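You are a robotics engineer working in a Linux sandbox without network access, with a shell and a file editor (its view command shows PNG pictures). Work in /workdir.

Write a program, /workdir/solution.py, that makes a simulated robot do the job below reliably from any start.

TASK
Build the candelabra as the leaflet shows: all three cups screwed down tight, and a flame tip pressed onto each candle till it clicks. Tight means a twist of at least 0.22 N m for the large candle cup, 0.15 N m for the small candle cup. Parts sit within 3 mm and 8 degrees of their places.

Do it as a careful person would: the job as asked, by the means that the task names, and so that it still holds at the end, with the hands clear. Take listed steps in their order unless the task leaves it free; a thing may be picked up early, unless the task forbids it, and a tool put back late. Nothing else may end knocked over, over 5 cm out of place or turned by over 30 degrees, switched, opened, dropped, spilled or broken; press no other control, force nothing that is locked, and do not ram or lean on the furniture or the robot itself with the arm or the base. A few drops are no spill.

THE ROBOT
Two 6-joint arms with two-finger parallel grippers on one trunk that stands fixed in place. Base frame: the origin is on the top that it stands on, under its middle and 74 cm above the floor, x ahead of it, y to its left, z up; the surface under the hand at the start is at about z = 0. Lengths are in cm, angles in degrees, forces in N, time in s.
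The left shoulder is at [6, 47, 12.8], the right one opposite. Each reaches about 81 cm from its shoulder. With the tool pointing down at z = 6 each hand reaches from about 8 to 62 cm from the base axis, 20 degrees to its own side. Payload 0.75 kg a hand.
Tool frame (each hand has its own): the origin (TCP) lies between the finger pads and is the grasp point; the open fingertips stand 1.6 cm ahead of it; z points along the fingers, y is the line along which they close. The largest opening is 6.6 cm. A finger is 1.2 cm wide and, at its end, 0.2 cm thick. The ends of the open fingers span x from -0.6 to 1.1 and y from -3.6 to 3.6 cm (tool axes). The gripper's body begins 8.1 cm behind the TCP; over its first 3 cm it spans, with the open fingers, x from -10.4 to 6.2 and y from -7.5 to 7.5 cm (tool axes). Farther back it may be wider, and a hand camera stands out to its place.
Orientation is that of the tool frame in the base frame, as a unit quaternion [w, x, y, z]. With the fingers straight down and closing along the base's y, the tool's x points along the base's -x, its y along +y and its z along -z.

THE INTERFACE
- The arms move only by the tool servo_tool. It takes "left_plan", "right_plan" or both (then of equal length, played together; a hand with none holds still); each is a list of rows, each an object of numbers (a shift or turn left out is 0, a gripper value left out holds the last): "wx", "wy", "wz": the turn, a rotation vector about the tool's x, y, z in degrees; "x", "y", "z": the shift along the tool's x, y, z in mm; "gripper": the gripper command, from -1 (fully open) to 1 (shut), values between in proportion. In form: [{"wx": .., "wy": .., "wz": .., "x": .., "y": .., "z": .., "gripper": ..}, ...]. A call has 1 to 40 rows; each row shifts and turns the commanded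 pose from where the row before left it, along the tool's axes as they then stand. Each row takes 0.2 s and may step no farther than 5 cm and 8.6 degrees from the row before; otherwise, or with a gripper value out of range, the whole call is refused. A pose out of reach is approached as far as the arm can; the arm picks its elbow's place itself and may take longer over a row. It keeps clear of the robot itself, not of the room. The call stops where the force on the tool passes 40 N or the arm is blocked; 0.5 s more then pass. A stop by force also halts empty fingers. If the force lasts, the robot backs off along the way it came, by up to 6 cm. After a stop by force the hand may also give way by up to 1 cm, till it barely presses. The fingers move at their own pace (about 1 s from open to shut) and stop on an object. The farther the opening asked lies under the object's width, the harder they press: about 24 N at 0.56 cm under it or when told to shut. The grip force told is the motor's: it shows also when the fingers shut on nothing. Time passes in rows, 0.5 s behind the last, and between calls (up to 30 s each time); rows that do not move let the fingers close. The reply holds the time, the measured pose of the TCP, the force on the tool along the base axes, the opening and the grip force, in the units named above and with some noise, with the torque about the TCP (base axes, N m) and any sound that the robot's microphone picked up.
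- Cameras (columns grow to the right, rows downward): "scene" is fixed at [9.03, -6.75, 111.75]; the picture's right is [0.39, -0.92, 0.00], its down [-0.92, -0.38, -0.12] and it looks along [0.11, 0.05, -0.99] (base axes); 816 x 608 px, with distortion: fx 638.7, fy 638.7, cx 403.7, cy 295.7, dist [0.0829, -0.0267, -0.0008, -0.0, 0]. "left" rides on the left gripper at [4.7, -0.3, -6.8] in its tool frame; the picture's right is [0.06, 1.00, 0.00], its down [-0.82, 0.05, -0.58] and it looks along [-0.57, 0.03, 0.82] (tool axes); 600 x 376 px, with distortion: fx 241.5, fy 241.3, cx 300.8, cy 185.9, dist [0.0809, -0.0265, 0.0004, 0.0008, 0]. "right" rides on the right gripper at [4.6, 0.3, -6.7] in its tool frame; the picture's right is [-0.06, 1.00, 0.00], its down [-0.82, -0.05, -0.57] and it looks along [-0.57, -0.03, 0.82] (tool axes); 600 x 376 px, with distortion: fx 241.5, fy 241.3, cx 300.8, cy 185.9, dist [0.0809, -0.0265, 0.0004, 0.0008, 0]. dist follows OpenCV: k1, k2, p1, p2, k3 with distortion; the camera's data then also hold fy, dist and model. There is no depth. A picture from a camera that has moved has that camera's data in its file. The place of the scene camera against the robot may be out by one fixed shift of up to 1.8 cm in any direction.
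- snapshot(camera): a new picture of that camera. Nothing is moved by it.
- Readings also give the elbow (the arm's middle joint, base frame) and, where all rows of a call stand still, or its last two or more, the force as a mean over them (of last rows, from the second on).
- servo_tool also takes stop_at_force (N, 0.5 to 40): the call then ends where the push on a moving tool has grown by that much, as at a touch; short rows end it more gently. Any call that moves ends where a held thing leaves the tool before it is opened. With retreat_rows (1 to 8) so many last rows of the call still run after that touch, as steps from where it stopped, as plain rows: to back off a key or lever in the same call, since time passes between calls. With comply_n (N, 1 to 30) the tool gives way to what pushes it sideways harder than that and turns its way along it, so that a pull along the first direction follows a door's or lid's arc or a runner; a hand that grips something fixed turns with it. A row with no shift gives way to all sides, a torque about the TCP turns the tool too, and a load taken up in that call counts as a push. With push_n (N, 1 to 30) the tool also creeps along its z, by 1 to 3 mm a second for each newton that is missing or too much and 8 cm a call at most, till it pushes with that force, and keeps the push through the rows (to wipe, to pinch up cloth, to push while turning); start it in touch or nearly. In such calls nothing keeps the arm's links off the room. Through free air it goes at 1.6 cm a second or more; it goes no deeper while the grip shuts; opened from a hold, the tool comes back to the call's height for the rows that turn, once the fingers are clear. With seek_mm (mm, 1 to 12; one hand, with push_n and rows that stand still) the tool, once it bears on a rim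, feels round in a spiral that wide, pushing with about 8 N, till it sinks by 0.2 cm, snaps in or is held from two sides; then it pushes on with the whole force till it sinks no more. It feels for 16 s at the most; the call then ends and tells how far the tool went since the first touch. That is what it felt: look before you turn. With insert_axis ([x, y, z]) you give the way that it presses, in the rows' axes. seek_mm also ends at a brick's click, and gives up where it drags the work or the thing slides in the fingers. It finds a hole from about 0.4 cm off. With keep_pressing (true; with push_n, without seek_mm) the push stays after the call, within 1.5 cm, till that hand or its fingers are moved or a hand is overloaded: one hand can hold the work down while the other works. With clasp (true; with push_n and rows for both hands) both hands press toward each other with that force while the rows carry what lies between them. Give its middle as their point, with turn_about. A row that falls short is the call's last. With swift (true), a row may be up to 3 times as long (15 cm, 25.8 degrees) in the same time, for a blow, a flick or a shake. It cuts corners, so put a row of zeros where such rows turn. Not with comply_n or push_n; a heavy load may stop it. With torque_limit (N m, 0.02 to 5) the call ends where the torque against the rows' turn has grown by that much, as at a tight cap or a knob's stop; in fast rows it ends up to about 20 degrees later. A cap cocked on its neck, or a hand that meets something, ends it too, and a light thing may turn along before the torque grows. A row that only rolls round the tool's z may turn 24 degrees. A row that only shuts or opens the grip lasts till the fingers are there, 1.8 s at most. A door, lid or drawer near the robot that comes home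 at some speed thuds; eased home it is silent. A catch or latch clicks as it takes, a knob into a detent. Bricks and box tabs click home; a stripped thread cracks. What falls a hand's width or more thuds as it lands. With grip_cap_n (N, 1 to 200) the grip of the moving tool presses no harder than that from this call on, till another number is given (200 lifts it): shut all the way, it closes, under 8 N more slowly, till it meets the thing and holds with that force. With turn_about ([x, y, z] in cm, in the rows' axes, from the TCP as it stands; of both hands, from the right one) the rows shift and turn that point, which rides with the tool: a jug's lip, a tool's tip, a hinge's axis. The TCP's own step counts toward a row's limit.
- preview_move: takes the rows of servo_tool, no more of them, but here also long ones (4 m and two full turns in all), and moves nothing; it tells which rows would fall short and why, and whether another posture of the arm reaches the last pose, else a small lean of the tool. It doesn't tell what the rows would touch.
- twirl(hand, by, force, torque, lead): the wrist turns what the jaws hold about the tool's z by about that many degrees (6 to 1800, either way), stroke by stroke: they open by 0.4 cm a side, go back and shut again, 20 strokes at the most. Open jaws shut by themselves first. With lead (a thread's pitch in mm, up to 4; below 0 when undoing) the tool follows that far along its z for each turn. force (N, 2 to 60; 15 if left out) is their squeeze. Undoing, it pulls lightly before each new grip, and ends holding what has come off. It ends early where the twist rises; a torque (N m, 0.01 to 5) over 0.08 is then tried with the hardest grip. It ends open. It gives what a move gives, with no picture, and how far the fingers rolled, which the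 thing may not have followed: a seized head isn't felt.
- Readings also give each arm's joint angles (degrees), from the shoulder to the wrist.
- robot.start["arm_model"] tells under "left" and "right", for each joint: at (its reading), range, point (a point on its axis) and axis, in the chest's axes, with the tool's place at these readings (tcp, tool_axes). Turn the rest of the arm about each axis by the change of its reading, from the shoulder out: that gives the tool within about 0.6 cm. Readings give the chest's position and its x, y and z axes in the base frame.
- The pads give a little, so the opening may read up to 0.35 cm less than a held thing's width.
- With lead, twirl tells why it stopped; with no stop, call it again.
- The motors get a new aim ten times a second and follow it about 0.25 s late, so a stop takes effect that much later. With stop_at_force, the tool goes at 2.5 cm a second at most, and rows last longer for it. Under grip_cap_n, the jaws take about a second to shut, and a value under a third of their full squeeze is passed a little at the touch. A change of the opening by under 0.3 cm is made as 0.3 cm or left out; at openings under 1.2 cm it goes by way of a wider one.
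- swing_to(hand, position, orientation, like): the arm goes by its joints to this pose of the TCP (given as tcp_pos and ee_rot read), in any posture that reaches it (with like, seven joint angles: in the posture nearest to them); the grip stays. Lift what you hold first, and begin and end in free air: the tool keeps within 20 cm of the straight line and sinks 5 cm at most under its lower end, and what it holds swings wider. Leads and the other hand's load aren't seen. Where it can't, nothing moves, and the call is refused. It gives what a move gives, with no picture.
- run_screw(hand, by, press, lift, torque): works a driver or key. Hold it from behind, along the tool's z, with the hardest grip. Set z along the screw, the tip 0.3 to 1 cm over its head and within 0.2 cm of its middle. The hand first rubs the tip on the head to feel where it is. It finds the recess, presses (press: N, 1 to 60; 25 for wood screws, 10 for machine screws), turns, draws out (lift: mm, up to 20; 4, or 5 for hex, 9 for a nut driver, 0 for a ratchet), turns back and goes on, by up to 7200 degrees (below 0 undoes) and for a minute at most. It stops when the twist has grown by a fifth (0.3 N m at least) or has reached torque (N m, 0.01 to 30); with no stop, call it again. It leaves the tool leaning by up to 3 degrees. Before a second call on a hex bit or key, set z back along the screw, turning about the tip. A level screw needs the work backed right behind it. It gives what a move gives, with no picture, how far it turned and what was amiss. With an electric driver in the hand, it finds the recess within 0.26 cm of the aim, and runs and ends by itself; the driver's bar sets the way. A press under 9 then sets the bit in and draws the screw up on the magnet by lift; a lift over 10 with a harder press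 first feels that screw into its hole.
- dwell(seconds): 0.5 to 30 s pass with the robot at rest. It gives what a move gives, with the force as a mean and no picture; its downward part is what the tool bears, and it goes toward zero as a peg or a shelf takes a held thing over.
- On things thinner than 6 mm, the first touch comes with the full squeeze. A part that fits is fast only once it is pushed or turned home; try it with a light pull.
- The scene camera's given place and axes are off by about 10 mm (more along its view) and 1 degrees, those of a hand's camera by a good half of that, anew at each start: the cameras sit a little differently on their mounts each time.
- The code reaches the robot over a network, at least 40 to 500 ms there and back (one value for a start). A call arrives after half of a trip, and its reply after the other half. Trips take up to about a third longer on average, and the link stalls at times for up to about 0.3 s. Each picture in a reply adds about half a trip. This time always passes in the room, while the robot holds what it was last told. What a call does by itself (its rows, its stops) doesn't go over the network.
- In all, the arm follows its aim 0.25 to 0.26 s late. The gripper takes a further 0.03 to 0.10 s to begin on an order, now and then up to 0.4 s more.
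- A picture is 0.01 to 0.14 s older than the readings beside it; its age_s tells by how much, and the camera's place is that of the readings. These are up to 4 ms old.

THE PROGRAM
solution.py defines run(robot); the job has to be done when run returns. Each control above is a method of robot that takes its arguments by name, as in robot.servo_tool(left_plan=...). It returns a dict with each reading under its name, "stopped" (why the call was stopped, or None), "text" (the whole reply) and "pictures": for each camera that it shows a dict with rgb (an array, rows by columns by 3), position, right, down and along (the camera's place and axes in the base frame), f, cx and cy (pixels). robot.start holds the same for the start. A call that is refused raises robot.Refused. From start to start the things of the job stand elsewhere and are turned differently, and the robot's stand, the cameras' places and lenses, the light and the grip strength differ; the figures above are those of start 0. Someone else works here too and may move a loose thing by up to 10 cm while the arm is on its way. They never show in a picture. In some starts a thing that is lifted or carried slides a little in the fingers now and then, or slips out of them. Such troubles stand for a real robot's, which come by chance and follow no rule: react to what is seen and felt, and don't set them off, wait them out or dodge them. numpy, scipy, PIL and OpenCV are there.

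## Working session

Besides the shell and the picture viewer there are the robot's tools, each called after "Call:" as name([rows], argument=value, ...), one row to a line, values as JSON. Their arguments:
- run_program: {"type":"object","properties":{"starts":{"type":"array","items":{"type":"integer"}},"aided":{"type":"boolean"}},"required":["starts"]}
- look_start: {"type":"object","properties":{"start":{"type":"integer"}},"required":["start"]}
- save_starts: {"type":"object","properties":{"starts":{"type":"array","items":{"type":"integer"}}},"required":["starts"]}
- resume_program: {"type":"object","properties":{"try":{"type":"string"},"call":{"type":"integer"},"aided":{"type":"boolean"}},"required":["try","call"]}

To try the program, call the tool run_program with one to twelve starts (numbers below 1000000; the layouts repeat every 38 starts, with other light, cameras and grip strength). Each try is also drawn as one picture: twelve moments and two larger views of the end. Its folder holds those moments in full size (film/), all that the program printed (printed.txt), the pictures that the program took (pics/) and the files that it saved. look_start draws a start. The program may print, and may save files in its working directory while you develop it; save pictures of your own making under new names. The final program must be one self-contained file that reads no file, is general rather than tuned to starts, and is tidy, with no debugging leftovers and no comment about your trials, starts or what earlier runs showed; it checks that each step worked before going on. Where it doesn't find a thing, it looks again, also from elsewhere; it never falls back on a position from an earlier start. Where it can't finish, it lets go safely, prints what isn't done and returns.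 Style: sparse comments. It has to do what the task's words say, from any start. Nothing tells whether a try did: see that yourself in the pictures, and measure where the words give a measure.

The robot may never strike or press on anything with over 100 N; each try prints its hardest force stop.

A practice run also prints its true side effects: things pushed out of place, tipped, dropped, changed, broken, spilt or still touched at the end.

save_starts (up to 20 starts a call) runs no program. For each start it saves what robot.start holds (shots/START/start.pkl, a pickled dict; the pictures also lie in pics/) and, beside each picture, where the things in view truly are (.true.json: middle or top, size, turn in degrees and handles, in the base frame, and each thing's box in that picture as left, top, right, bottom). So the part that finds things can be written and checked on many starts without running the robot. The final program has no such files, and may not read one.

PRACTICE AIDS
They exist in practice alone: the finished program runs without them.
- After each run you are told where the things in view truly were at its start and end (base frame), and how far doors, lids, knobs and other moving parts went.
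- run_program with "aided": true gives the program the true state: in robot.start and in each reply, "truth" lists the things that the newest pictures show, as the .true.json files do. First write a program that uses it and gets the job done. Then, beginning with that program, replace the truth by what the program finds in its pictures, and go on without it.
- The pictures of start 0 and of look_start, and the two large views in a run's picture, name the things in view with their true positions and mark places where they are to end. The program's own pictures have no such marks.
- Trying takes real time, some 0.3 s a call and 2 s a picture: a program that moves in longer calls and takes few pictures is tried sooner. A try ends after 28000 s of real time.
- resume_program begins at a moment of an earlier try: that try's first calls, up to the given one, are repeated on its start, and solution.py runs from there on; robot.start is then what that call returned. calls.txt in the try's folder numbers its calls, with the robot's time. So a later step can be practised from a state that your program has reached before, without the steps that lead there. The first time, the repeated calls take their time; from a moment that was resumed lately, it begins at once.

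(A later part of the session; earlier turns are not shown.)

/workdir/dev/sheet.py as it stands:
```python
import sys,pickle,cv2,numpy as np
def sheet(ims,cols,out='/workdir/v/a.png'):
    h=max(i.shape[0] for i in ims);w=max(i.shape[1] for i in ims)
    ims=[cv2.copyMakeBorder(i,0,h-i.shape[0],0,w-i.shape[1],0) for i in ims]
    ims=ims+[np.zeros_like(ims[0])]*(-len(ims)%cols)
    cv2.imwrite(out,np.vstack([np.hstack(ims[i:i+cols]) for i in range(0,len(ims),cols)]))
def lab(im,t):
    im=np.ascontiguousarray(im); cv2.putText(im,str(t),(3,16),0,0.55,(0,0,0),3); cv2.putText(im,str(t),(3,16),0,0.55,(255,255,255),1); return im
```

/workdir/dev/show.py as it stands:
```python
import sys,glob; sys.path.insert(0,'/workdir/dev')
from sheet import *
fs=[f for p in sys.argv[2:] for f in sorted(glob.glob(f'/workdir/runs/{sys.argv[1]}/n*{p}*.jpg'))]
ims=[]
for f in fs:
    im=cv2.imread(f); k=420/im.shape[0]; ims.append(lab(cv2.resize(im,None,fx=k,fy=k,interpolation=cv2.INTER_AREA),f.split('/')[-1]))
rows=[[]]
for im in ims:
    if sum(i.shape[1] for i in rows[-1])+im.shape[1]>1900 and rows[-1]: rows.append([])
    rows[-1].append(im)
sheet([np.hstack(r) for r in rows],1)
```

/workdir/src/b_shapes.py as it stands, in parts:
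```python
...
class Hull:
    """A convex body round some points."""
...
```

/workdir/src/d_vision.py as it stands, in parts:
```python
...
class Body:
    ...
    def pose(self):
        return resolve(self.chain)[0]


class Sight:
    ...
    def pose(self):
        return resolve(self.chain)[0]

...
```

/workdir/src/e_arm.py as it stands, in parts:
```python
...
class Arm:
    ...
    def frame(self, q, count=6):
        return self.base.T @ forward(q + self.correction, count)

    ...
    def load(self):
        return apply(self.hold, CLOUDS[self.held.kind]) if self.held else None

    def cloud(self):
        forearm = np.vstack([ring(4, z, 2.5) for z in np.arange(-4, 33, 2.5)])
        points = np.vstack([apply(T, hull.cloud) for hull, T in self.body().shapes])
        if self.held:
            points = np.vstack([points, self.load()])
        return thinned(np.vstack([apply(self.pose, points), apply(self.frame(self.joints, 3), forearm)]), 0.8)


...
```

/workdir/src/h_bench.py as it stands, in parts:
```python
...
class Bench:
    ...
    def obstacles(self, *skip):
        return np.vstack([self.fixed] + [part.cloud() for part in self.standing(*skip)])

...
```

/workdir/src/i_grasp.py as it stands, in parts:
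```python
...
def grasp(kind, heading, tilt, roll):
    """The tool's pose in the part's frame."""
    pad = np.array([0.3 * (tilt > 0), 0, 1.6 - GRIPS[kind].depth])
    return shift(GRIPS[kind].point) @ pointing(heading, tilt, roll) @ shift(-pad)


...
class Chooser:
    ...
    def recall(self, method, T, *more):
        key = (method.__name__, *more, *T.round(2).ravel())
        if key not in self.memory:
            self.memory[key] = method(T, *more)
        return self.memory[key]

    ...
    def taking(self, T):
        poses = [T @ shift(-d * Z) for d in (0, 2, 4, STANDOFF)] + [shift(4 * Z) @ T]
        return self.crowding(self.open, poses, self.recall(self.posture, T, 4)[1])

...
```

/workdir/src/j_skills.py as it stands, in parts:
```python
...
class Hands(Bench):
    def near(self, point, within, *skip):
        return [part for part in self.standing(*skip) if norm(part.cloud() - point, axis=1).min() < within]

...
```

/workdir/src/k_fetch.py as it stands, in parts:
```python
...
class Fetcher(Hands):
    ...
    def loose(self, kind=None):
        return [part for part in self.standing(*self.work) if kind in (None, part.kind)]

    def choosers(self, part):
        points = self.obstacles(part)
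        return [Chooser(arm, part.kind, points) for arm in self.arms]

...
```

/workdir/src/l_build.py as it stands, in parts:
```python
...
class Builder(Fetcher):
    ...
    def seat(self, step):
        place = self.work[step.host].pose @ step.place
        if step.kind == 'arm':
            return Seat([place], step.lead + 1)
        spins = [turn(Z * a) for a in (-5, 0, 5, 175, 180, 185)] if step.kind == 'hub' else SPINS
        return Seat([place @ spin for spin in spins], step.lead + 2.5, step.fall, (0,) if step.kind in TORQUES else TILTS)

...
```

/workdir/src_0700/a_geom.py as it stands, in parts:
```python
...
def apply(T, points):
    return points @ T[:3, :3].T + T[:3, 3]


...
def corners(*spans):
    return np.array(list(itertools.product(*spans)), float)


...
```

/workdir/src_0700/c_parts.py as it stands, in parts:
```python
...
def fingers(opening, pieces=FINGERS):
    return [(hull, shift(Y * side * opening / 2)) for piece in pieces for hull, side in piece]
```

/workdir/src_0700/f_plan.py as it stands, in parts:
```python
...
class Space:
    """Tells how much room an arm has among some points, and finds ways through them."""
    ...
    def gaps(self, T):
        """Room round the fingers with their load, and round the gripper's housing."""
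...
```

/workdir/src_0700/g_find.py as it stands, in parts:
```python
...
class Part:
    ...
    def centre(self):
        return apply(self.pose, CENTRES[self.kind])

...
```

```bash
cd /workdir; for s in 2 14 27; do echo == $s; grep -vE "resight|hold |regrip|fine|stroke|^#6[0-9] \[" runs/033_start$s/debug.txt | cut -c1-210 | head -70; done
```

```text
== 2
#49 [('foot', array([14.73, -7.72,  9.86])), ('bead', array([38.48, -9.33,  1.  ])), ('flame', array([34.75,  7.53,  3.73])), ('large cup', array([53.96, 15.57,  1.7 ])), ('upper column', array([ 20.5 , -44.79,
#50 CHECKPOINT survey cpu 53.57 t 116.9
#50 site [ 22. -10.   0.] [14.74 -7.71  0.01] ['vase']
#50 PLAN vase [ 27.   -12.06   2.4 ] right aside cost 1.32 tilt 35.0 fall 0.0 [ 18. -26.   0.] [ 67.  39.  76. -14.  95. 153.] [ 83.   6. 131. -27.  66. 143.]
#62 reached -0.0 (array([-0.03,  0.03, -0.02]), array([-0.14,  0.18,  0.44]))
#86 PLAN foot [14.73 -7.72  9.86] right True cost 0.49 tilt 25.0 fall 0.0 [ 22. -10.   0.] [ 78.  -7. 111.   2.  48.  -3.] [ 69.  -6. 111.  -3.  49.   8.]
#100 reached -0.12 (array([ 0.06, -0.06,  0.11]), array([-0.09,  0.19, -0.32]))
#124 CHECKPOINT 0 cpu 59.76 t 206.6
#124 PLAN vase [ 17.95 -25.92   2.4 ] right True cost 2.88 tilt 55.0 fall 0.0 [22.24 -9.97  3.  ] [ 88.  20. 122. -31.  83. 154.] [  45.   33.   92.   47.   88. -137.]
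#138 reached -0.03 (array([0.04, 0.08, 0.01]), array([-0.1 , -0.06, -0.31]))
#153 gauge {'foot': 0.55} foot [-0.15  0.08  0.04  0.   -0.02 -0.  ] held [0.68, 0.7] [ 0.   -0.   -0.   -0.01 -0.14  0.03] doubt [0.44 0.32 0.27]
#166 entered 0.08 [([22.2, -9.7, 21.9], 7.0, 1)] [([22.2, -9.8, 9.9], 167.0, 0)]
#167 STOP servo_tool stopped in row 2 (right hand): it sank and bears again, or is held from two sides; the commanded pose is now the measured one
#167 REPLY stopped in row 2 (right hand): it sank and bears again, or is held from two sides; the commanded pose is now the measured one {'time': 268.7, 'the right tool went since the first touch': [0.06, -0.02
#167 entered 1.45 [([22.2, -9.7, 20.6], 7.0, 1)] [([22.2, -9.8, 9.9], 167.0, 0)]
#190 down 0.11
#198 gauge {'foot': 0.78, 'vase': 0.8} foot [-0.01 -0.12  0.    0.2   0.1   0.  ]
#198 CONFIRM vase 0.8 [-0.04  0.01  0.07 -0.03 -0.44 -0.  ] [22.09 -9.95  5.52] [([22.2, -9.6, 5.4], 6.0, 0)] [([22.2, -9.7, 9.9], 167.0, 0)]
#199 CHECKPOINT 1 cpu 68.15 t 304.5
#199 PLAN bead [38.48 -9.33  1.  ] left True cost 2.97 tilt 35.0 fall 1.0 [ 22.08 -10.02   7.85] [-62.  46.  65.  15.  38. -26.] [-73.  28.  82.  -2.  38.   3.]
#212 reached 0.09 (array([ 0.21,  0.09, -0.04]), array([-0.04,  0.08,  0.43]))
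#228 gauge {'foot': 0.79} foot [ 0.12  0.28  0.07 -0.   -0.04  0.  ] held [0.8, 0.79] [-0.    0.    0.    0.02  0.03 -0.01] doubt [0.35 0.51 0.32]
#243 entered 0.69 [([22.1, -9.7, 20.0], 95.0, 2)] [([22.2, -9.7, 9.9], 167.0, 0)]
#246 down 9.99
#247 SOUND heard thud
#247 TEXT ['heard: thud']
#254 gauge {'foot': 0.81, 'bead': 0.84, 'vase': 0.5} foot [ 0.03 -0.05  0.    0.22  0.07 -0.  ]
#254 CONFIRM bead 0.84 [ 0.   -0.    0.04  0.1  -0.04 -0.  ] [22.15 -9.74  8.96] [([22.2, -9.8, 8.8], 93.0, 0)] [([22.2, -9.7, 9.9], 167.0, 0)]
#255 CHECKPOINT 2 cpu 74.16 t 375.3
#255 TROUBLE neither hand can take the hub to its place | fetch < bring < fit < attempt
#262 review flame 0.84 [34.75  7.43  3.78]
#262 review upper column 0.89 [ 20.5  -44.81   2.8 ]
#262 review candle 0.67 [ 38.67 -16.39   3.36]
#262 review candle 0.82 [ 43.91 -13.29   3.36]
#262 review candle 0.78 [ 24.58 -38.65   3.36]
#262 FOUND [] missing []
#262 TROUBLE neither hand can take the hub to its place | fetch < bring < fit < attempt
#268 review flame 0.87 [34.73  7.36  3.83]
#268 review upper column 0.89 [ 20.54 -44.83   2.8 ]
#268 review candle 0.68 [ 38.74 -16.37   3.36]
#268 review candle 0.8 [ 43.9  -13.32   3.36]
#268 review candle 0.74 [ 24.61 -38.68   3.36]
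#268 FOUND [] missing []
#268 TROUBLE neither hand can take the hub to its place | fetch < bring < fit < attempt
#274 review flame 0.8 [34.72  7.28  3.85]
#274 review upper column 0.89 [ 20.56 -44.75   2.8 ]
#274 review candle 0.68 [ 38.68 -16.4    3.36]
#274 review candle 0.77 [ 43.91 -13.35   3.36]
#274 review candle 0.76 [ 24.63 -38.59   3.36]
#274 FOUND [] missing []
#274 TROUBLE neither hand can take the hub to its place | fetch < bring < fit < attempt
#280 review flame 0.81 [34.74  7.4   3.86]
#280 review upper column 0.89 [ 20.48 -44.74   2.8 ]
#280 review candle 0.7 [ 38.7  -16.36   3.36]
#280 review candle 0.8 [ 43.92 -13.28   3.36]
#280 review candle 0.74 [ 24.57 -38.59   3.36]
#280 FOUND [] missing []
#280 TROUBLE neither hand can take the hub to its place | fetch < bring < fit < attempt
#286 review flame 0.77 [34.75  7.38  3.86]
#286 review upper column 0.86 [ 20.47 -44.79   2.8 ]
#286 review candle 0.68 [ 38.69 -16.35   3.36]
#286 review candle 0.78 [ 43.95 -13.3    3.36]
#286 review candle 0.79 [ 24.56 -38.63   3.36]
#286 FOUND [] missing []
#286 TROUBLE neither hand can take the hub to its place | fetch < bring < fit < attempt
#286 Traceback (most recent call last):
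  File "solution.py", line 6, in run
    build(b,0,6)
    ~~~~~^^^^^^^
  File "/workdir/dev/harness.py", line 75, in build
== 14
#49 [('foot', array([ 16.78, -17.27,   9.87])), ('hub', array([14.51,  8.55,  1.38])), ('bead', array([ 18.96, -31.76,   1.  ])), ('small cup', array([ 35.54, -41.05,   1.7 ])), ('flame', array([21.3 , 34.64,  
#50 CHECKPOINT survey cpu 49.83 t 118.7
#50 site [20.  9.  0.] [ 16.81 -17.28   0.02] ['hub']
#50 PLAN hub [14.51  8.55  1.38] left aside cost 1.43 tilt 25.0 fall 0.0 [12. 22.  0.] [-65.  23. 103. -24.  66. -59.] [-77.  14. 119.   1.  74.  -2.]
#62 reached -0.15 (array([ 0.13, -0.13,  0.11]), array([-0.13, -0.2 ,  0.07]))
#85 PLAN foot [ 16.78 -17.27   9.87] right True cost 0.49 tilt 35.0 fall 0.0 [20.  9.  0.] [ 74. -28. 133.  -7.  38.  13.] [78. 22. 77. -3. 45.  6.]
#98 reached -0.16 (array([-0.11,  0.05,  0.2 ]), array([ 0.41, -0.01,  0.06]))
#122 CHECKPOINT 0 cpu 55.68 t 208.7
#122 PLAN vase [14.09 -3.16  2.4 ] right True cost 3.22 tilt 55.0 fall 0.0 [19.98  9.1   3.  ] [  59.   35.   95.   54.   74. -126.] [  63.   35.   88.   69.   45. -102.]
#136 reached 0.05 (array([-0.07, -0.04,  0.02]), array([ 0.13, -0.64,  1.96]))
#152 gauge {'foot': 0.77} foot [ 0.11 -0.17  0.14 -0.01  0.01 -0.  ] held [0.73, 0.72] [ 0.    0.    0.    0.02  0.03 -0.02] doubt [0.23 0.69 0.23]
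#166 entered 0.56 [([19.9, 9.3, 21.6], 165.0, 1)] [([19.9, 9.3, 9.9], 11.0, 0)]
#190 down 0.05
#198 gauge {'foot': 0.81, 'vase': 0.75} foot [-0.1   0.05 -0.11  0.01 -0.14 -0.  ]
#198 CONFIRM vase 0.75 [ 0.02 -0.02  0.03  0.03  0.09 -0.  ] [19.98  8.96  5.47] [([19.9, 9.3, 5.4], 164.0, 0)] [([19.9, 9.3, 9.9], 11.0, 0)]
#199 CHECKPOINT 1 cpu 64.82 t 305.5
#199 PLAN bead [ 18.96 -31.76   1.  ] right True cost 2.97 tilt 35.0 fall 1.0 [19.97  8.99  7.83] [ 76.   5. 137. -27.  65. 156.] [78. 25. 86. -4. 31.  6.]
#211 reached -0.13 (array([-0.07,  0.08,  0.08]), array([ 0.11,  0.21, -0.12]))
#227 gauge {'foot': 0.86} foot [ 0.02  0.06  0.03 -0.01  0.09  0.  ] held [0.83, 0.77] [-0.    0.    0.01 -0.04 -0.02  0.04] doubt [0.28 0.5  0.27]
#242 entered 0.74 [([19.9, 9.4, 19.9], 89.0, 1)] [([19.9, 9.3, 9.9], 11.0, 0)]
#245 down 10.4
#246 SOUND heard thud
#246 TEXT ['heard: thud']
#253 gauge {'foot': 0.86, 'bead': 0.79, 'vase': 0.61} foot [-0.03  0.05 -0.04  0.03 -0.05 -0.  ]
#253 CONFIRM bead 0.79 [ 0.01  0.02  0.11 -0.37  0.1  -0.  ] [19.96  9.09  8.93] [([19.9, 9.4, 8.8], 92.0, 0)] [([19.9, 9.3, 9.9], 11.0, 0)]
#254 CHECKPOINT 2 cpu 68.63 t 375.4
#254 PLAN hub [12.02 22.06  1.38] left True cost 1.89 tilt 35.0 fall 0.0 [19.98  9.1   9.82] [ -98.   11.  127.   31.   69. -147.] [-87.   7. 110.  41.  62. -97.]
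#269 reached -0.02 (array([-0.02,  0.01,  0.01]), array([-0.03,  0.05, -0.27]))
#275 STOP servo_tool stopped in row 4 (left hand): the held thing left the tool; the commanded pose is now the measured one
#275 TROUBLE the hand met something | creep < lift < fetch < bring < fit < attempt
#284 review flame 0.91 [21.33 34.67  3.71]
#284 review flame 0.85 [24.82 21.07  3.69]
#284 review flame 0.8 [23.09 27.87  3.7 ]
#284 review upper column 0.82 [34.97  8.06  2.8 ]
#284 review large cup 0.91 [ 4.02 30.2   1.7 ]
#284 review arm 0.8 [42.75  6.74  0.7 ]
#284 FOUND [('hub', array([11.65, 22.74,  1.38]), np.float64(0.009855929962081286))] missing []
#284 PLAN hub [11.65 22.74  1.38] left True cost 1.87 tilt 35.0 fall 0.0 [19.98  9.1   9.82] [-62.  15. 122. -18.  76. 155.] [-68.  -6. 125.  -7.  28.  12.]
#296 review flame 0.86 [21.32 34.64  3.72]
#296 review flame 0.87 [24.82 21.05  3.7 ]
#296 review flame 0.84 [23.07 27.85  3.72]
#296 review upper column 0.79 [35.01  8.02  2.8 ]
#296 review large cup 0.92 [ 3.97 30.17  1.7 ]
#296 review arm 0.75 [42.73  6.78  0.85]
#296 review hub 0.15 [12.13 22.    1.38]
#296 FOUND [('hub', array([18.27, 19.66,  1.38]), np.float64(0.031513994934683556))] missing []
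#296 PLAN hub [18.27 19.66  1.38] left True cost 1.87 tilt 35.0 fall 0.0 [19.98  9.1   9.82] [ -88.    1.  141.   58.   43. -120.] [-72.  -6. 125.  12.  28. -16.]
#307 reached -0.09 (array([-0.03, -0.16,  0.11]), array([-0.41,  0.12, -0.36]))
#323 gauge {'foot': 0.79} foot [ 0.05  0.15  0.08 -0.04  0.05  0.  ] held [0.65, 0.65] [-0.    0.    0.01 -0.02 -0.06 -0.  ] doubt [0.18 0.23 0.31]
#337 entered 0.84 [([19.9, 9.4, 20.2], -21.0, 1)] [([19.9, 9.3, 9.9], 11.0, 0)]
#351 down 0.06
#359 gauge {'foot': 0.74, 'bead': 0.52, 'vase': 0.55, 'hub': 0.82} foot [ 0.01  0.01 -0.12  0.05  0.01 -0.  ]
#359 CONFIRM hub 0.82 [-0.01  0.    0.12  0.02 -0.5  -0.85] [20.05  9.25 11.29] [([19.8, 9.4, 11.2], -21.0, 0)] [([19.9, 9.3, 9.9], 11.0, 0)]
#360 CHECKPOINT 3 cpu 94.16 t 558.1
#360 PLAN upper column [35.01  8.02  2.8 ] left True cost 1.05 tilt 25.0 fall 0.0 [20.07  9.24 12.54] [-44.  32.  83. -25.  69. 101.] [-69.  -5. 111.  -2.  50.   7.]
#374 reached 0.14 (array([-0.15,  0.01, -0.11]), array([ 0.46,  0.24, -0.94]))
#389 gauge {'foot': 0.6} foot [-0.11  0.05 -0.04 -0.08 -0.    0.  ] held [0.86, 0.85] [-0.    0.    0.    0.02 -0.01 -0.01] doubt [0.39 0.54 0.45]
#403 entered 0.67 [([19.8, 9.4, 21.6], 79.0, 1)] [([19.9, 9.3, 9.9], 11.0, 0)]
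#413 down 0.23
#421 gauge {'foot': 0.52, 'bead': 0.0, 'upper column': 0.8, 'hub': 0.83} foot [ 0.07 -0.04  0.14  0.17  0.08 -0.  ]
#421 CONFIRM upper column 0.8 [-0.02  0.03  0.06 -0.1   0.07 -0.  ] [20.    9.26 15.49] [([19.8, 9.4, 15.4], 80.0, 0)] [([19.9, 9.3, 9.9], 11.0, 0)]
#422 CHECKPOINT 4 cpu 100.9 t 634.4
#422 PLAN large pan [ 31.27 -18.86   2.53] right True cost 1.85 tilt 25.0 fall 0.0 [20.03  9.24 18.23] [ 64.  18. 109. -29.  61. -59.] [  80.   28.   59.  -10.   67. -156.]
#434 reached -0.06 (array([-0.05, -0.1 ,  0.08]), array([-0.01,  0.02, -0.13]))
#452 gauge {'foot': 0.58, 'upper column': 0.55} foot [-0.09 -0.24 -0.06  0.13  0.08  0.  ] held [0.53, 0.54] [ 0.   -0.    0.   -0.19 -0.2  -0.09] doubt [0.42 0.89 0.62]
#466 entered 0.7 [([19.9, 9.4, 19.9], 9.0, 2)] [([19.9, 9.3, 9.9], 11.0, 0)]
#468 down 0.35
#475 gauge {'foot': 0.41, 'upper column': 0.84, 'large pan': 0.81} foot [ 0.07 -0.03  0.05 -0.34 -0.36  0.  ]
#475 CONFIRM large pan 0.81 [ 0.01 -0.03  0.01  0.05  0.07 -0.  ] [19.95  9.03 18.77] [([19.9, 9.3, 18.8], 8.0, 0)] [([19.9, 9.3, 9.9], 11.0, 0)]
#476 CHECKPOINT 5 cpu 105.5 t 703.7
== 27
#49 [('foot', array([32.81,  3.17,  9.86])), ('bead', array([ 26.68, -10.15,   1.  ])), ('hub', array([44.48,  4.2 ,  1.38])), ('flame', array([33.08, 32.91,  3.68])), ('large cup', array([19.68, 31.72,  1.7 ])
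#50 CHECKPOINT survey cpu 44.2 t 128.5
#50 site [22. 10.  0.] [32.81  3.18  0.01] []
#50 PLAN foot [32.81  3.17  9.86] left True cost 0.45 tilt 25.0 fall 0.0 [22. 10.  0.] [-59.  15.  84.  -2.  57.   8.] [-69.  -6. 110.   5.  52.  -8.]
#62 reached -0.11 (array([-0.08,  0.  ,  0.1 ]), array([ 0.12, -0.01, -0.45]))
#86 CHECKPOINT 0 cpu 46.29 t 176.6
#86 PLAN vase [43.49 -5.26  2.4 ] right True cost 4.5 tilt 45.0 fall 3.0 [22.2   9.78  3.  ] [  33.   47.   65.   47.   76. -106.] [ 64.  32.  86.  51.  39. -78.]
#98 reached 0.56 (array([-0.01,  0.55, -0.58]), array([-1.04,  0.02, 11.96]))
#98 TROUBLE the fingers do not get round the vase | take < fetch < bring < fit < attempt
#108 review bead 0.87 [ 26.73 -10.12   1.  ]
#108 review hub 0.87 [44.57  4.3   1.38]
#108 review candle 0.71 [ 49.36 -28.8    3.36]
#108 review upper column 0.86 [37.36 -9.53  2.8 ]
#108 review vase 0.18 [43.25 -5.48  2.4 ]
#108 FOUND [('vase', array([42.61, -7.47,  2.4 ]), np.float64(0.01888052985047502))] missing []
#108 PLAN vase [42.61 -7.47  2.4 ] right True cost 3.99 tilt 55.0 fall 0.0 [22.2   9.78  3.  ] [  28.   45.   74.   58.   78. -117.] [  59.   38.   82.   67.   54. -104.]
#120 reached 0.1 (array([-0.05, -0.13, -0.31]), array([-0.3 , -0.14, -0.27]))
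#136 gauge {'foot': 0.74} foot [-0.14 -0.02  0.09  0.02 -0.02  0.  ] held [0.72, 0.72] [ 0.   -0.    0.    0.01 -0.02 -0.  ] doubt [0.93 0.57 0.4 ]
#150 entered 0.61 [([21.5, 9.8, 21.5], -144.0, 2)] [([21.6, 9.6, 9.9], -178.0, 0)]
#154 down 14.41
#155 SOUND heard thud
#155 TEXT ['heard: thud']
#162 gauge {'foot': 0.87, 'vase': 0.8} foot [ 0.01 -0.04  0.04 -0.01  0.01  0.  ]
#162 CONFIRM vase 0.8 [-0.01  0.    0.06  0.14  0.02 -0.  ] [22.05  9.76  5.59] [([21.5, 9.7, 5.4], -139.0, 0)] [([21.6, 9.6, 9.9], -178.0, 0)]
#163 CHECKPOINT 1 cpu 58.5 t 294.6
#163 PLAN bead [ 26.73 -10.12   1.  ] right True cost 2.99 tilt 35.0 fall 1.0 [22.06  9.76  7.93] [ 74.  34.  87. -31.  83. 130.] [73. 28. 82. -0. 39. -3.]
#175 reached -0.27 (array([0.03, 0.39, 0.16]), array([ 0.54, -0.13,  0.16]))
#192 gauge {'foot': 0.75} foot [ 0.06 -0.   -0.1   0.08  0.01 -0.  ] held [0.8, 0.8] [-0.   -0.   -0.    0.09  0.04 -0.08] doubt [0.27 0.53 0.33]
#205 entered 0.06 [([21.6, 9.7, 20.6], -23.0, 1)] [([21.6, 9.6, 9.9], -178.0, 0)]
#206 REPLY None {'time': 370.0}
#206 entered 6.52 [([21.5, 9.6, 14.1], -24.0, 0)] [([21.6, 9.6, 9.9], -178.0, 0)]
#213 down 0.94
#222 gauge {'foot': 0.87, 'bead': 0.77, 'vase': 0.58} foot [-0.01 -0.06  0.02 -0.29  0.1  -0.  ]
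#222 CONFIRM bead 0.77 [ 0.01  0.02  0.08 -0.44  0.01 -0.  ] [22.05  9.67  8.93] [([21.6, 9.7, 8.8], -26.0, 0)] [([21.6, 9.6, 9.9], -179.0, 0)]
#223 CHECKPOINT 2 cpu 65.93 t 393.4
#223 PLAN hub [44.57  4.3   1.38] right True cost 1.76 tilt 35.0 fall 0.0 [22.08  9.67  9.85] [ 60.  49.  58. -31.  53.  56.] [ 71.  27.  79.  11.  44. -22.]
#235 reached 0.02 (array([ 0.03, -0.01, -0.  ]), array([ 0.15, -0.35,  0.17]))
#254 gauge {'foot': 0.86} foot [-0.02 -0.    0.01  0.03  0.01 -0.  ] held [0.67, 0.66] [ 0.01  0.   -0.01  0.05 -0.02 -0.02] doubt [0.14 0.32 0.26]
#268 entered 0.66 [([21.6, 9.5, 20.4], -20.0, 1)] [([21.6, 9.6, 9.9], -179.0, 0)]
#271 down 8.1
#272 SOUND heard thud
#272 TEXT ['heard: thud']
#280 gauge {'foot': 0.79, 'bead': 0.0, 'hub': 0.88, 'vase': 0.55} foot [-0.04  0.08  0.01 -0.22 -0.14  0.  ]
#280 CONFIRM hub 0.88 [-0.03 -0.01  0.04  0.43  0.06  2.15] [22.02  9.75 11.28] [([21.5, 9.7, 11.2], -18.0, 0)] [([21.6, 9.6, 9.9], -179.0, 0)]
#281 CHECKPOINT 3 cpu 73.29 t 477.5
#281 PLAN upper column [37.36 -9.53  2.8 ] left True cost 1.11 tilt 35.0 fall 0.0 [22.05  9.76 12.61] [-59.  44.  65. -14.  38.  26.] [-70. -10. 120.   9.  36. -12.]
#295 reached -0.06 (array([0.02, 0.07, 0.03]), array([-0.08, -0.17, -1.32]))
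#311 gauge {'foot': 0.77} foot [-0.04  0.21  0.17  0.04  0.05  0.  ] held [0.55, 0.61] [ 0.03 -0.01  0.12 -0.1  -1.66  0.09] doubt [0.28 0.4  0.34]
#326 entered 0.33 [([21.5, 9.7, 22.4], -102.0, 1)] [([21.6, 9.6, 9.9], -179.0, 0)]
#337 down 0.08
#345 gauge {'foot': 0.53, 'bead': 0.0, 'hub': 0.87, 'upper column': 0.83} foot [ 0.07 -0.09 -0.13  0.39  0.2  -0.  ]
#345 CONFIRM upper column 0.83 [-0.    0.01  0.05 -0.21 -0.19 -0.  ] [22.1  9.9 15.5] [([21.5, 9.6, 15.4], -98.0, 0)] [([21.6, 9.6, 9.9], -179.0, 0)]
#346 CHECKPOINT 4 cpu 77.95 t 567.2
#346 PLAN large pan [ 35.42 -25.75   2.49] right True cost 2.12 tilt 35.0 fall 0.0 [22.13  9.88 18.25] [  17.   18.  111.   36.   70. -128.] [73. 24. 69.  0. 56. -3.]
#361 reached -0.09 (array([ 0.1 , -0.02,  0.06]), array([ 0.08, -0.1 , -0.11]))
#376 gauge {'foot': 0.76, 'upper column': 0.85} foot [-0.01 -0.19 -0.02  0.18 -0.07 -0.  ] held [0.74, 0.73] [-0.    0.    0.   -0.04 -0.04  0.03] doubt [0.1  0.42 0.25]
#390 entered 0.51 [([21.6, 9.6, 19.7], -139.0, 1)] [([21.6, 9.6, 9.9], -179.0, 0)]
#392 down 0.26
#399 gauge {'foot': 0.26, 'upper column': 0.83, 'large pan': 0.71} foot [-0.   -0.04  0.02  0.01 -0.03  0.  ]
#399 CONFIRM large pan 0.71 [-0.   -0.    0.   -0.22 -0.73  0.  ] [22.04  9.66 18.79] [([21.5, 9.6, 18.8], -139.0, 0)] [([21.6, 9.6, 9.9], -179.0, 0)]
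#400 CHECKPOINT 5 cpu 81.94 t 643.5
#400 PLAN large cup [19.68 31.72  1.7 ] left True cost 0.92 tilt 0.0 fall 0.0 [22.04  9.65 18.63] [-49. -14. 146.   0.  48.  36.] [-68.  10.  79.   0.  92.  -4.]
#413 reached -0.06 (array([0.05, 0.  , 0.06]), array([ 0.  ,  0.18, -0.11]))
#429 gauge {'foot': 0.54, 'upper column': 0.12, 'large pan': 0.56} foot [-0.02  0.25  0.06 -0.38  0.03  0.  ] held [0.74, 0.75] [-0.01  0.    0.01 -0.17 -0.06  0.  ] doubt [0.4  0.58 0.32]
#443 entered 0.67 [([21.6, 9.6, 20.8], -27.0, 0)] [([21.6, 9.6, 9.9], -179.0, 0)]
#475 STOP servo_tool stopped in row 18 (left hand): the torque grew by the amount asked; the commanded pose is now the measured one
#500 gauge {'foot': 0.43, 'large cup': 0.78, 'upper column': 0.62, 'large pan': 0.81} foot [-0.01  0.05 -0.06  0.05 -0.06  0.  ]
#500 CONFIRM large cup 0.78 [ 0.01  0.01  0.01 -0.1   0.12  0.  ] [22.11  9.99 20.34] [([21.5, 9.6, 20.3], -56.0, 0)] [([21.5, 9.6, 9.9], -180.0, 0)]
#501 CHECKPOINT 6 cpu 85.7 t 837.8
```

```bash
cd /workdir/dev; python -c "
from core import *
b,n=pickle.load(open('/workdir/runs/033_start2/ck_2.pkl','rb'))
part=b.loose('hub')[0]; seat=b.seat(STEPS[2]); print(part.pose, part.cloud()[:,2].min())
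ch=b.choosers(part)
for c in ch:
    print(c.arm.name,[ (t,sum(c.recall(c.posture,part.pose@grasp('hub',h,t,r),4)[0]<20 for h in range(0,360,15) for r in (0,180)),sum(c.recall(c.posture,part.pose@grasp('hub',h,t,r),4)[0]<20 and c.taking(part.pose@grasp('hub',h,t,r))<20 for h in range(0,360,15) for r in (0,180))) for t in TILTS])
P=b.fixed; print(P[norm(P[:,:2]-part.centre[:2],axis=1)<7])
print([(p.kind,p.centre) for p in b.near(part.centre,14)])
"; cd ..; python dev/show.py 033_start27 008 009; sed -n '/#86 PLAN/,/#98/p' runs/033_start27/debug.txt | cut -c1-200; tail -42 runs/033_start14/debug.txt | cut -c1-200
```

```text
[[ 0.4   0.92  0.   10.63]
 [ 0.92 -0.4   0.   22.8 ]
 [ 0.    0.   -1.    2.76]
 [ 0.    0.    0.    1.  ]] 0.0
left [(0, 0, 0), (15, 0, 0), (25, 0, 0), (35, 0, 0), (45, 0, 0), (55, 0, 0), (65, 0, 0), (80, 0, 0)]
right [(0, 0, 0), (15, 0, 0), (25, 0, 0), (35, 0, 0), (45, 0, 0), (55, 0, 0), (65, 0, 0), (80, 0, 0)]
[[ 6.  20.   2.1]
 [ 6.  22.   2.1]]
[('arm', array([22.08, 17.18,  0.72])), ('hub', array([10.64, 22.8 ,  1.38]))]
#86 PLAN vase [43.49 -5.26  2.4 ] right True cost 4.5 tilt 45.0 fall 3.0 [22.2   9.78  3.  ] [  33.   47.   65.   47.   76. -106.] [ 64.  32.  86.  51.  39. -78.]
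#89 resight vase 0.59 [43.44 -5.33  2.4 ] tilt 0.03 [([42.8, -5.6, 2.4], -126.0, 0)]
#93 resight vase 0.85 [43.46 -5.31  2.4 ] tilt 0.05 [([42.8, -5.6, 2.4], -126.0, 0)]
#98 reached 0.56 (array([-0.01,  0.55, -0.58]), array([-1.04,  0.02, 11.96]))
#421 gauge {'foot': 0.52, 'bead': 0.0, 'upper column': 0.8, 'hub': 0.83} foot [ 0.07 -0.04  0.14  0.17  0.08 -0.  ]
#421 CONFIRM upper column 0.8 [-0.02  0.03  0.06 -0.1   0.07 -0.  ] [20.    9.26 15.49] [([19.8, 9.4, 15.4], 80.0, 0)] [([19.9, 9.3, 9.9], 11.0, 0)]
#422 CHECKPOINT 4 cpu 100.9 t 634.4
#422 PLAN large pan [ 31.27 -18.86   2.53] right True cost 1.85 tilt 25.0 fall 0.0 [20.03  9.24 18.23] [ 64.  18. 109. -29.  61. -59.] [  80.   28.   59.  -10.   67. -156.]
#425 resight large pan 0.58 [ 31.31 -18.9    2.41] tilt 0.06 [([31.4, -18.5, 2.6], -88.0, 0)]
#428 resight large pan 0.52 [ 31.27 -18.91   2.37] tilt 0.08 [([31.4, -18.5, 2.6], -88.0, 0)]
#434 reached -0.06 (array([-0.05, -0.1 ,  0.08]), array([-0.01,  0.02, -0.13]))
#441 hold large pan [0.4  0.38 0.49] open 5.7 [-0.15 -0.   -0.04  0.12  0.62  0.05]
#444 hold large pan [0.53 0.51 0.47] open 5.7 [-0.01 -0.   -0.01 -0.05 -0.06 -0.02]
#452 gauge {'foot': 0.58, 'upper column': 0.55} foot [-0.09 -0.24 -0.06  0.13  0.08  0.  ] held [0.53, 0.54] [ 0.   -0.    0.   -0.19 -0.2  -0.09] doubt [0.42 0.89 0.62]
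#466 entered 0.7 [([19.9, 9.4, 19.9], 9.0, 2)] [([19.9, 9.3, 9.9], 11.0, 0)]
#468 down 0.35
#475 gauge {'foot': 0.41, 'upper column': 0.84, 'large pan': 0.81} foot [ 0.07 -0.03  0.05 -0.34 -0.36  0.  ]
#475 CONFIRM large pan 0.81 [ 0.01 -0.03  0.01  0.05  0.07 -0.  ] [19.95  9.03 18.77] [([19.9, 9.3, 18.8], 8.0, 0)] [([19.9, 9.3, 9.9], 11.0, 0)]
#476 CHECKPOINT 5 cpu 105.5 t 703.7
#476 PLAN large cup [ 3.97 30.17  1.7 ] left True cost 1.16 tilt 0.0 fall 0.0 [19.93  9.01 18.61] [-97. -21. 152.   2.  50.  36.] [-70.   9.  80.   2.  92.  48.]
#479 resight large cup 0.81 [ 3.97 30.08  1.7 ] tilt 0.05 [([3.6, 30.0, 1.7], -69.0, 0)]
#483 resight large cup 0.77 [ 3.95 30.09  1.7 ] tilt 0.1 [([3.6, 30.0, 1.7], -69.0, 0)]
#489 reached -0.01 (array([ 0.06, -0.01,  0.01]), array([ 0.31, -0.14,  0.19]))
#496 hold large cup [0.83 0.81 0.77] open 3.23 [ 0.05  0.   -0.04 -0.38  0.49  0.  ]
#499 hold large cup [0.73 0.71 0.67] open 3.26 [ 0.   -0.    0.   -0.16  0.2   0.  ]
#505 gauge {'foot': 0.65, 'upper column': 0.06, 'large pan': 0.47} foot [ 0.03  0.26 -0.14  0.2   0.36 -0.  ] held [0.78, 0.73] [-0.   -0.    0.   -0.04 -0.18  0.  ] doubt [0.21 0.66 0.31]
#519 entered 0.44 [([19.9, 9.3, 20.8], -58.0, 0)] [([19.9, 9.3, 9.9], 11.0, 0)]
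#520 stroke 100.5 [0.12]
#526 regrip [-0.44 -0.52 -0.01] [ 0.42 -0.03 -0.29]
#529 stroke 400.8 [0.12, 0.17]
#536 regrip [0.61 0.8  0.29] [-0.07 -0.13 -0.49]
#539 stroke 699.6 [0.12, 0.17, 0.19]
#545 regrip [-0.35 -0.36 -1.43] [ 0.11  0.02 -0.41]
#548 stroke 998.5 [0.12, 0.17, 0.19, 0.19]
#555 regrip [ 0.91 -1.58  2.15] [-0.49 -0.34 -0.41]
#558 stroke 1297.5 [0.12, 0.17, 0.19, 0.19, 0.18]
#563 regrip [-0.65  0.2  -0.41] [-0.05  0.03 -0.65]
#565 STOP servo_tool stopped in row 34 (left hand): the torque grew by the amount asked; the commanded pose is now the measured one
#566 fine 46.5 0.45 0.18
#567 fine 48.5 0.52 0.18
#568 fine 50.2 0.49 0.18
#569 fine 52.4 0.55 0.18
#570 fine 54.3 0.56 0.18
#579 gauge {'foot': 0.05, 'upper column': 0.64, 'large cup': 0.76, 'large pan': 0.82} foot [ 0.18  0.23  0.14 -0.1  -0.   -0.  ]
#579 CONFIRM large cup 0.76 [ 0.02 -0.01  0.07  0.04  0.07 -0.  ] [20.31  9.42 20.38] [([20.2, 9.5, 20.3], -110.0, 0)] [([20.2, 9.5, 9.9], -13.0, 0)]
#580 CHECKPOINT 6 cpu 108.99 t 890.1
```

View /workdir/v/a.png

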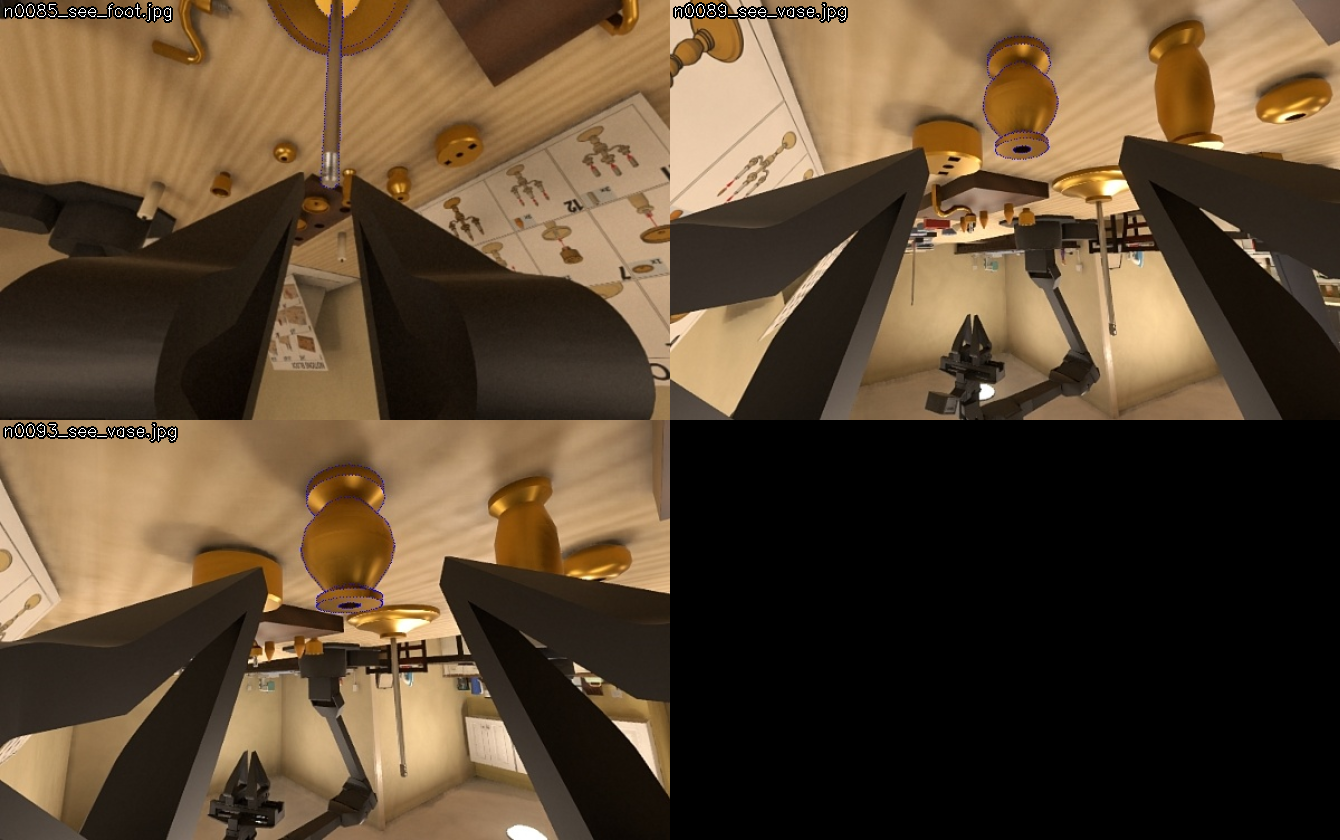

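```bash
cd /workdir; python dev/show.py 033_start14 0425 0428 0441 0452 0505; cp v/a.png v/b.png; cd dev; cat > t26.py <<'EOF'
from core import *
b,n=pickle.load(open('/workdir/runs/033_start27/ck_0.pkl','rb'))
a=b.arms[1]; q=np.array([33.,47,65,47,76,-106]); T=a.frame(q)
im=np.full((700,700,3),255,np.uint8)
def px(p): return (int(350-p[1]*9),int(680-p[0]*9))
for p in b.fixed:
    if p[2]<30: cv2.circle(im,px(p),2,(int(255-p[2]*12),int(min(255,p[2]*12)),0),-1)
for p in b.parts:
    for c in p.cloud(): cv2.circle(im,px(c),1,(0,160,220),-1)
for hull,F in fingers(6)+HOUSING:
    for c in apply(T@F,hull.cloud): cv2.circle(im,px(c),1,(0,0,255),-1)
for c in apply(a.frame(q,3),Hull(corners(*FOREARM[0])).cloud): cv2.circle(im,px(c),1,(255,0,255),-1)
print([apply(T@F,hull.cloud)[:,2].min().round(1) for hull,F in HOUSING],Space(a,b.fixed,6).gaps(T),Space(a,b.obstacles(b.loose('vase')[0]),6).gaps(T))
sc=cv2.imread('/workdir/shots/27/pics/000_scene.png'); sc=cv2.resize(sc,None,fx=700/608,fy=700/608)
cv2.imwrite('/workdir/v/a.png',np.hstack([im,sc]))
EOF
python t26.py
```

```text
[np.float64(6.6), np.float64(10.7), np.float64(3.2), np.float64(7.5)] (np.float64(1.6471134563553829), np.float64(1.982126178644604)) (np.float64(1.6471134563553829), np.float64(1.982126178644604))
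```

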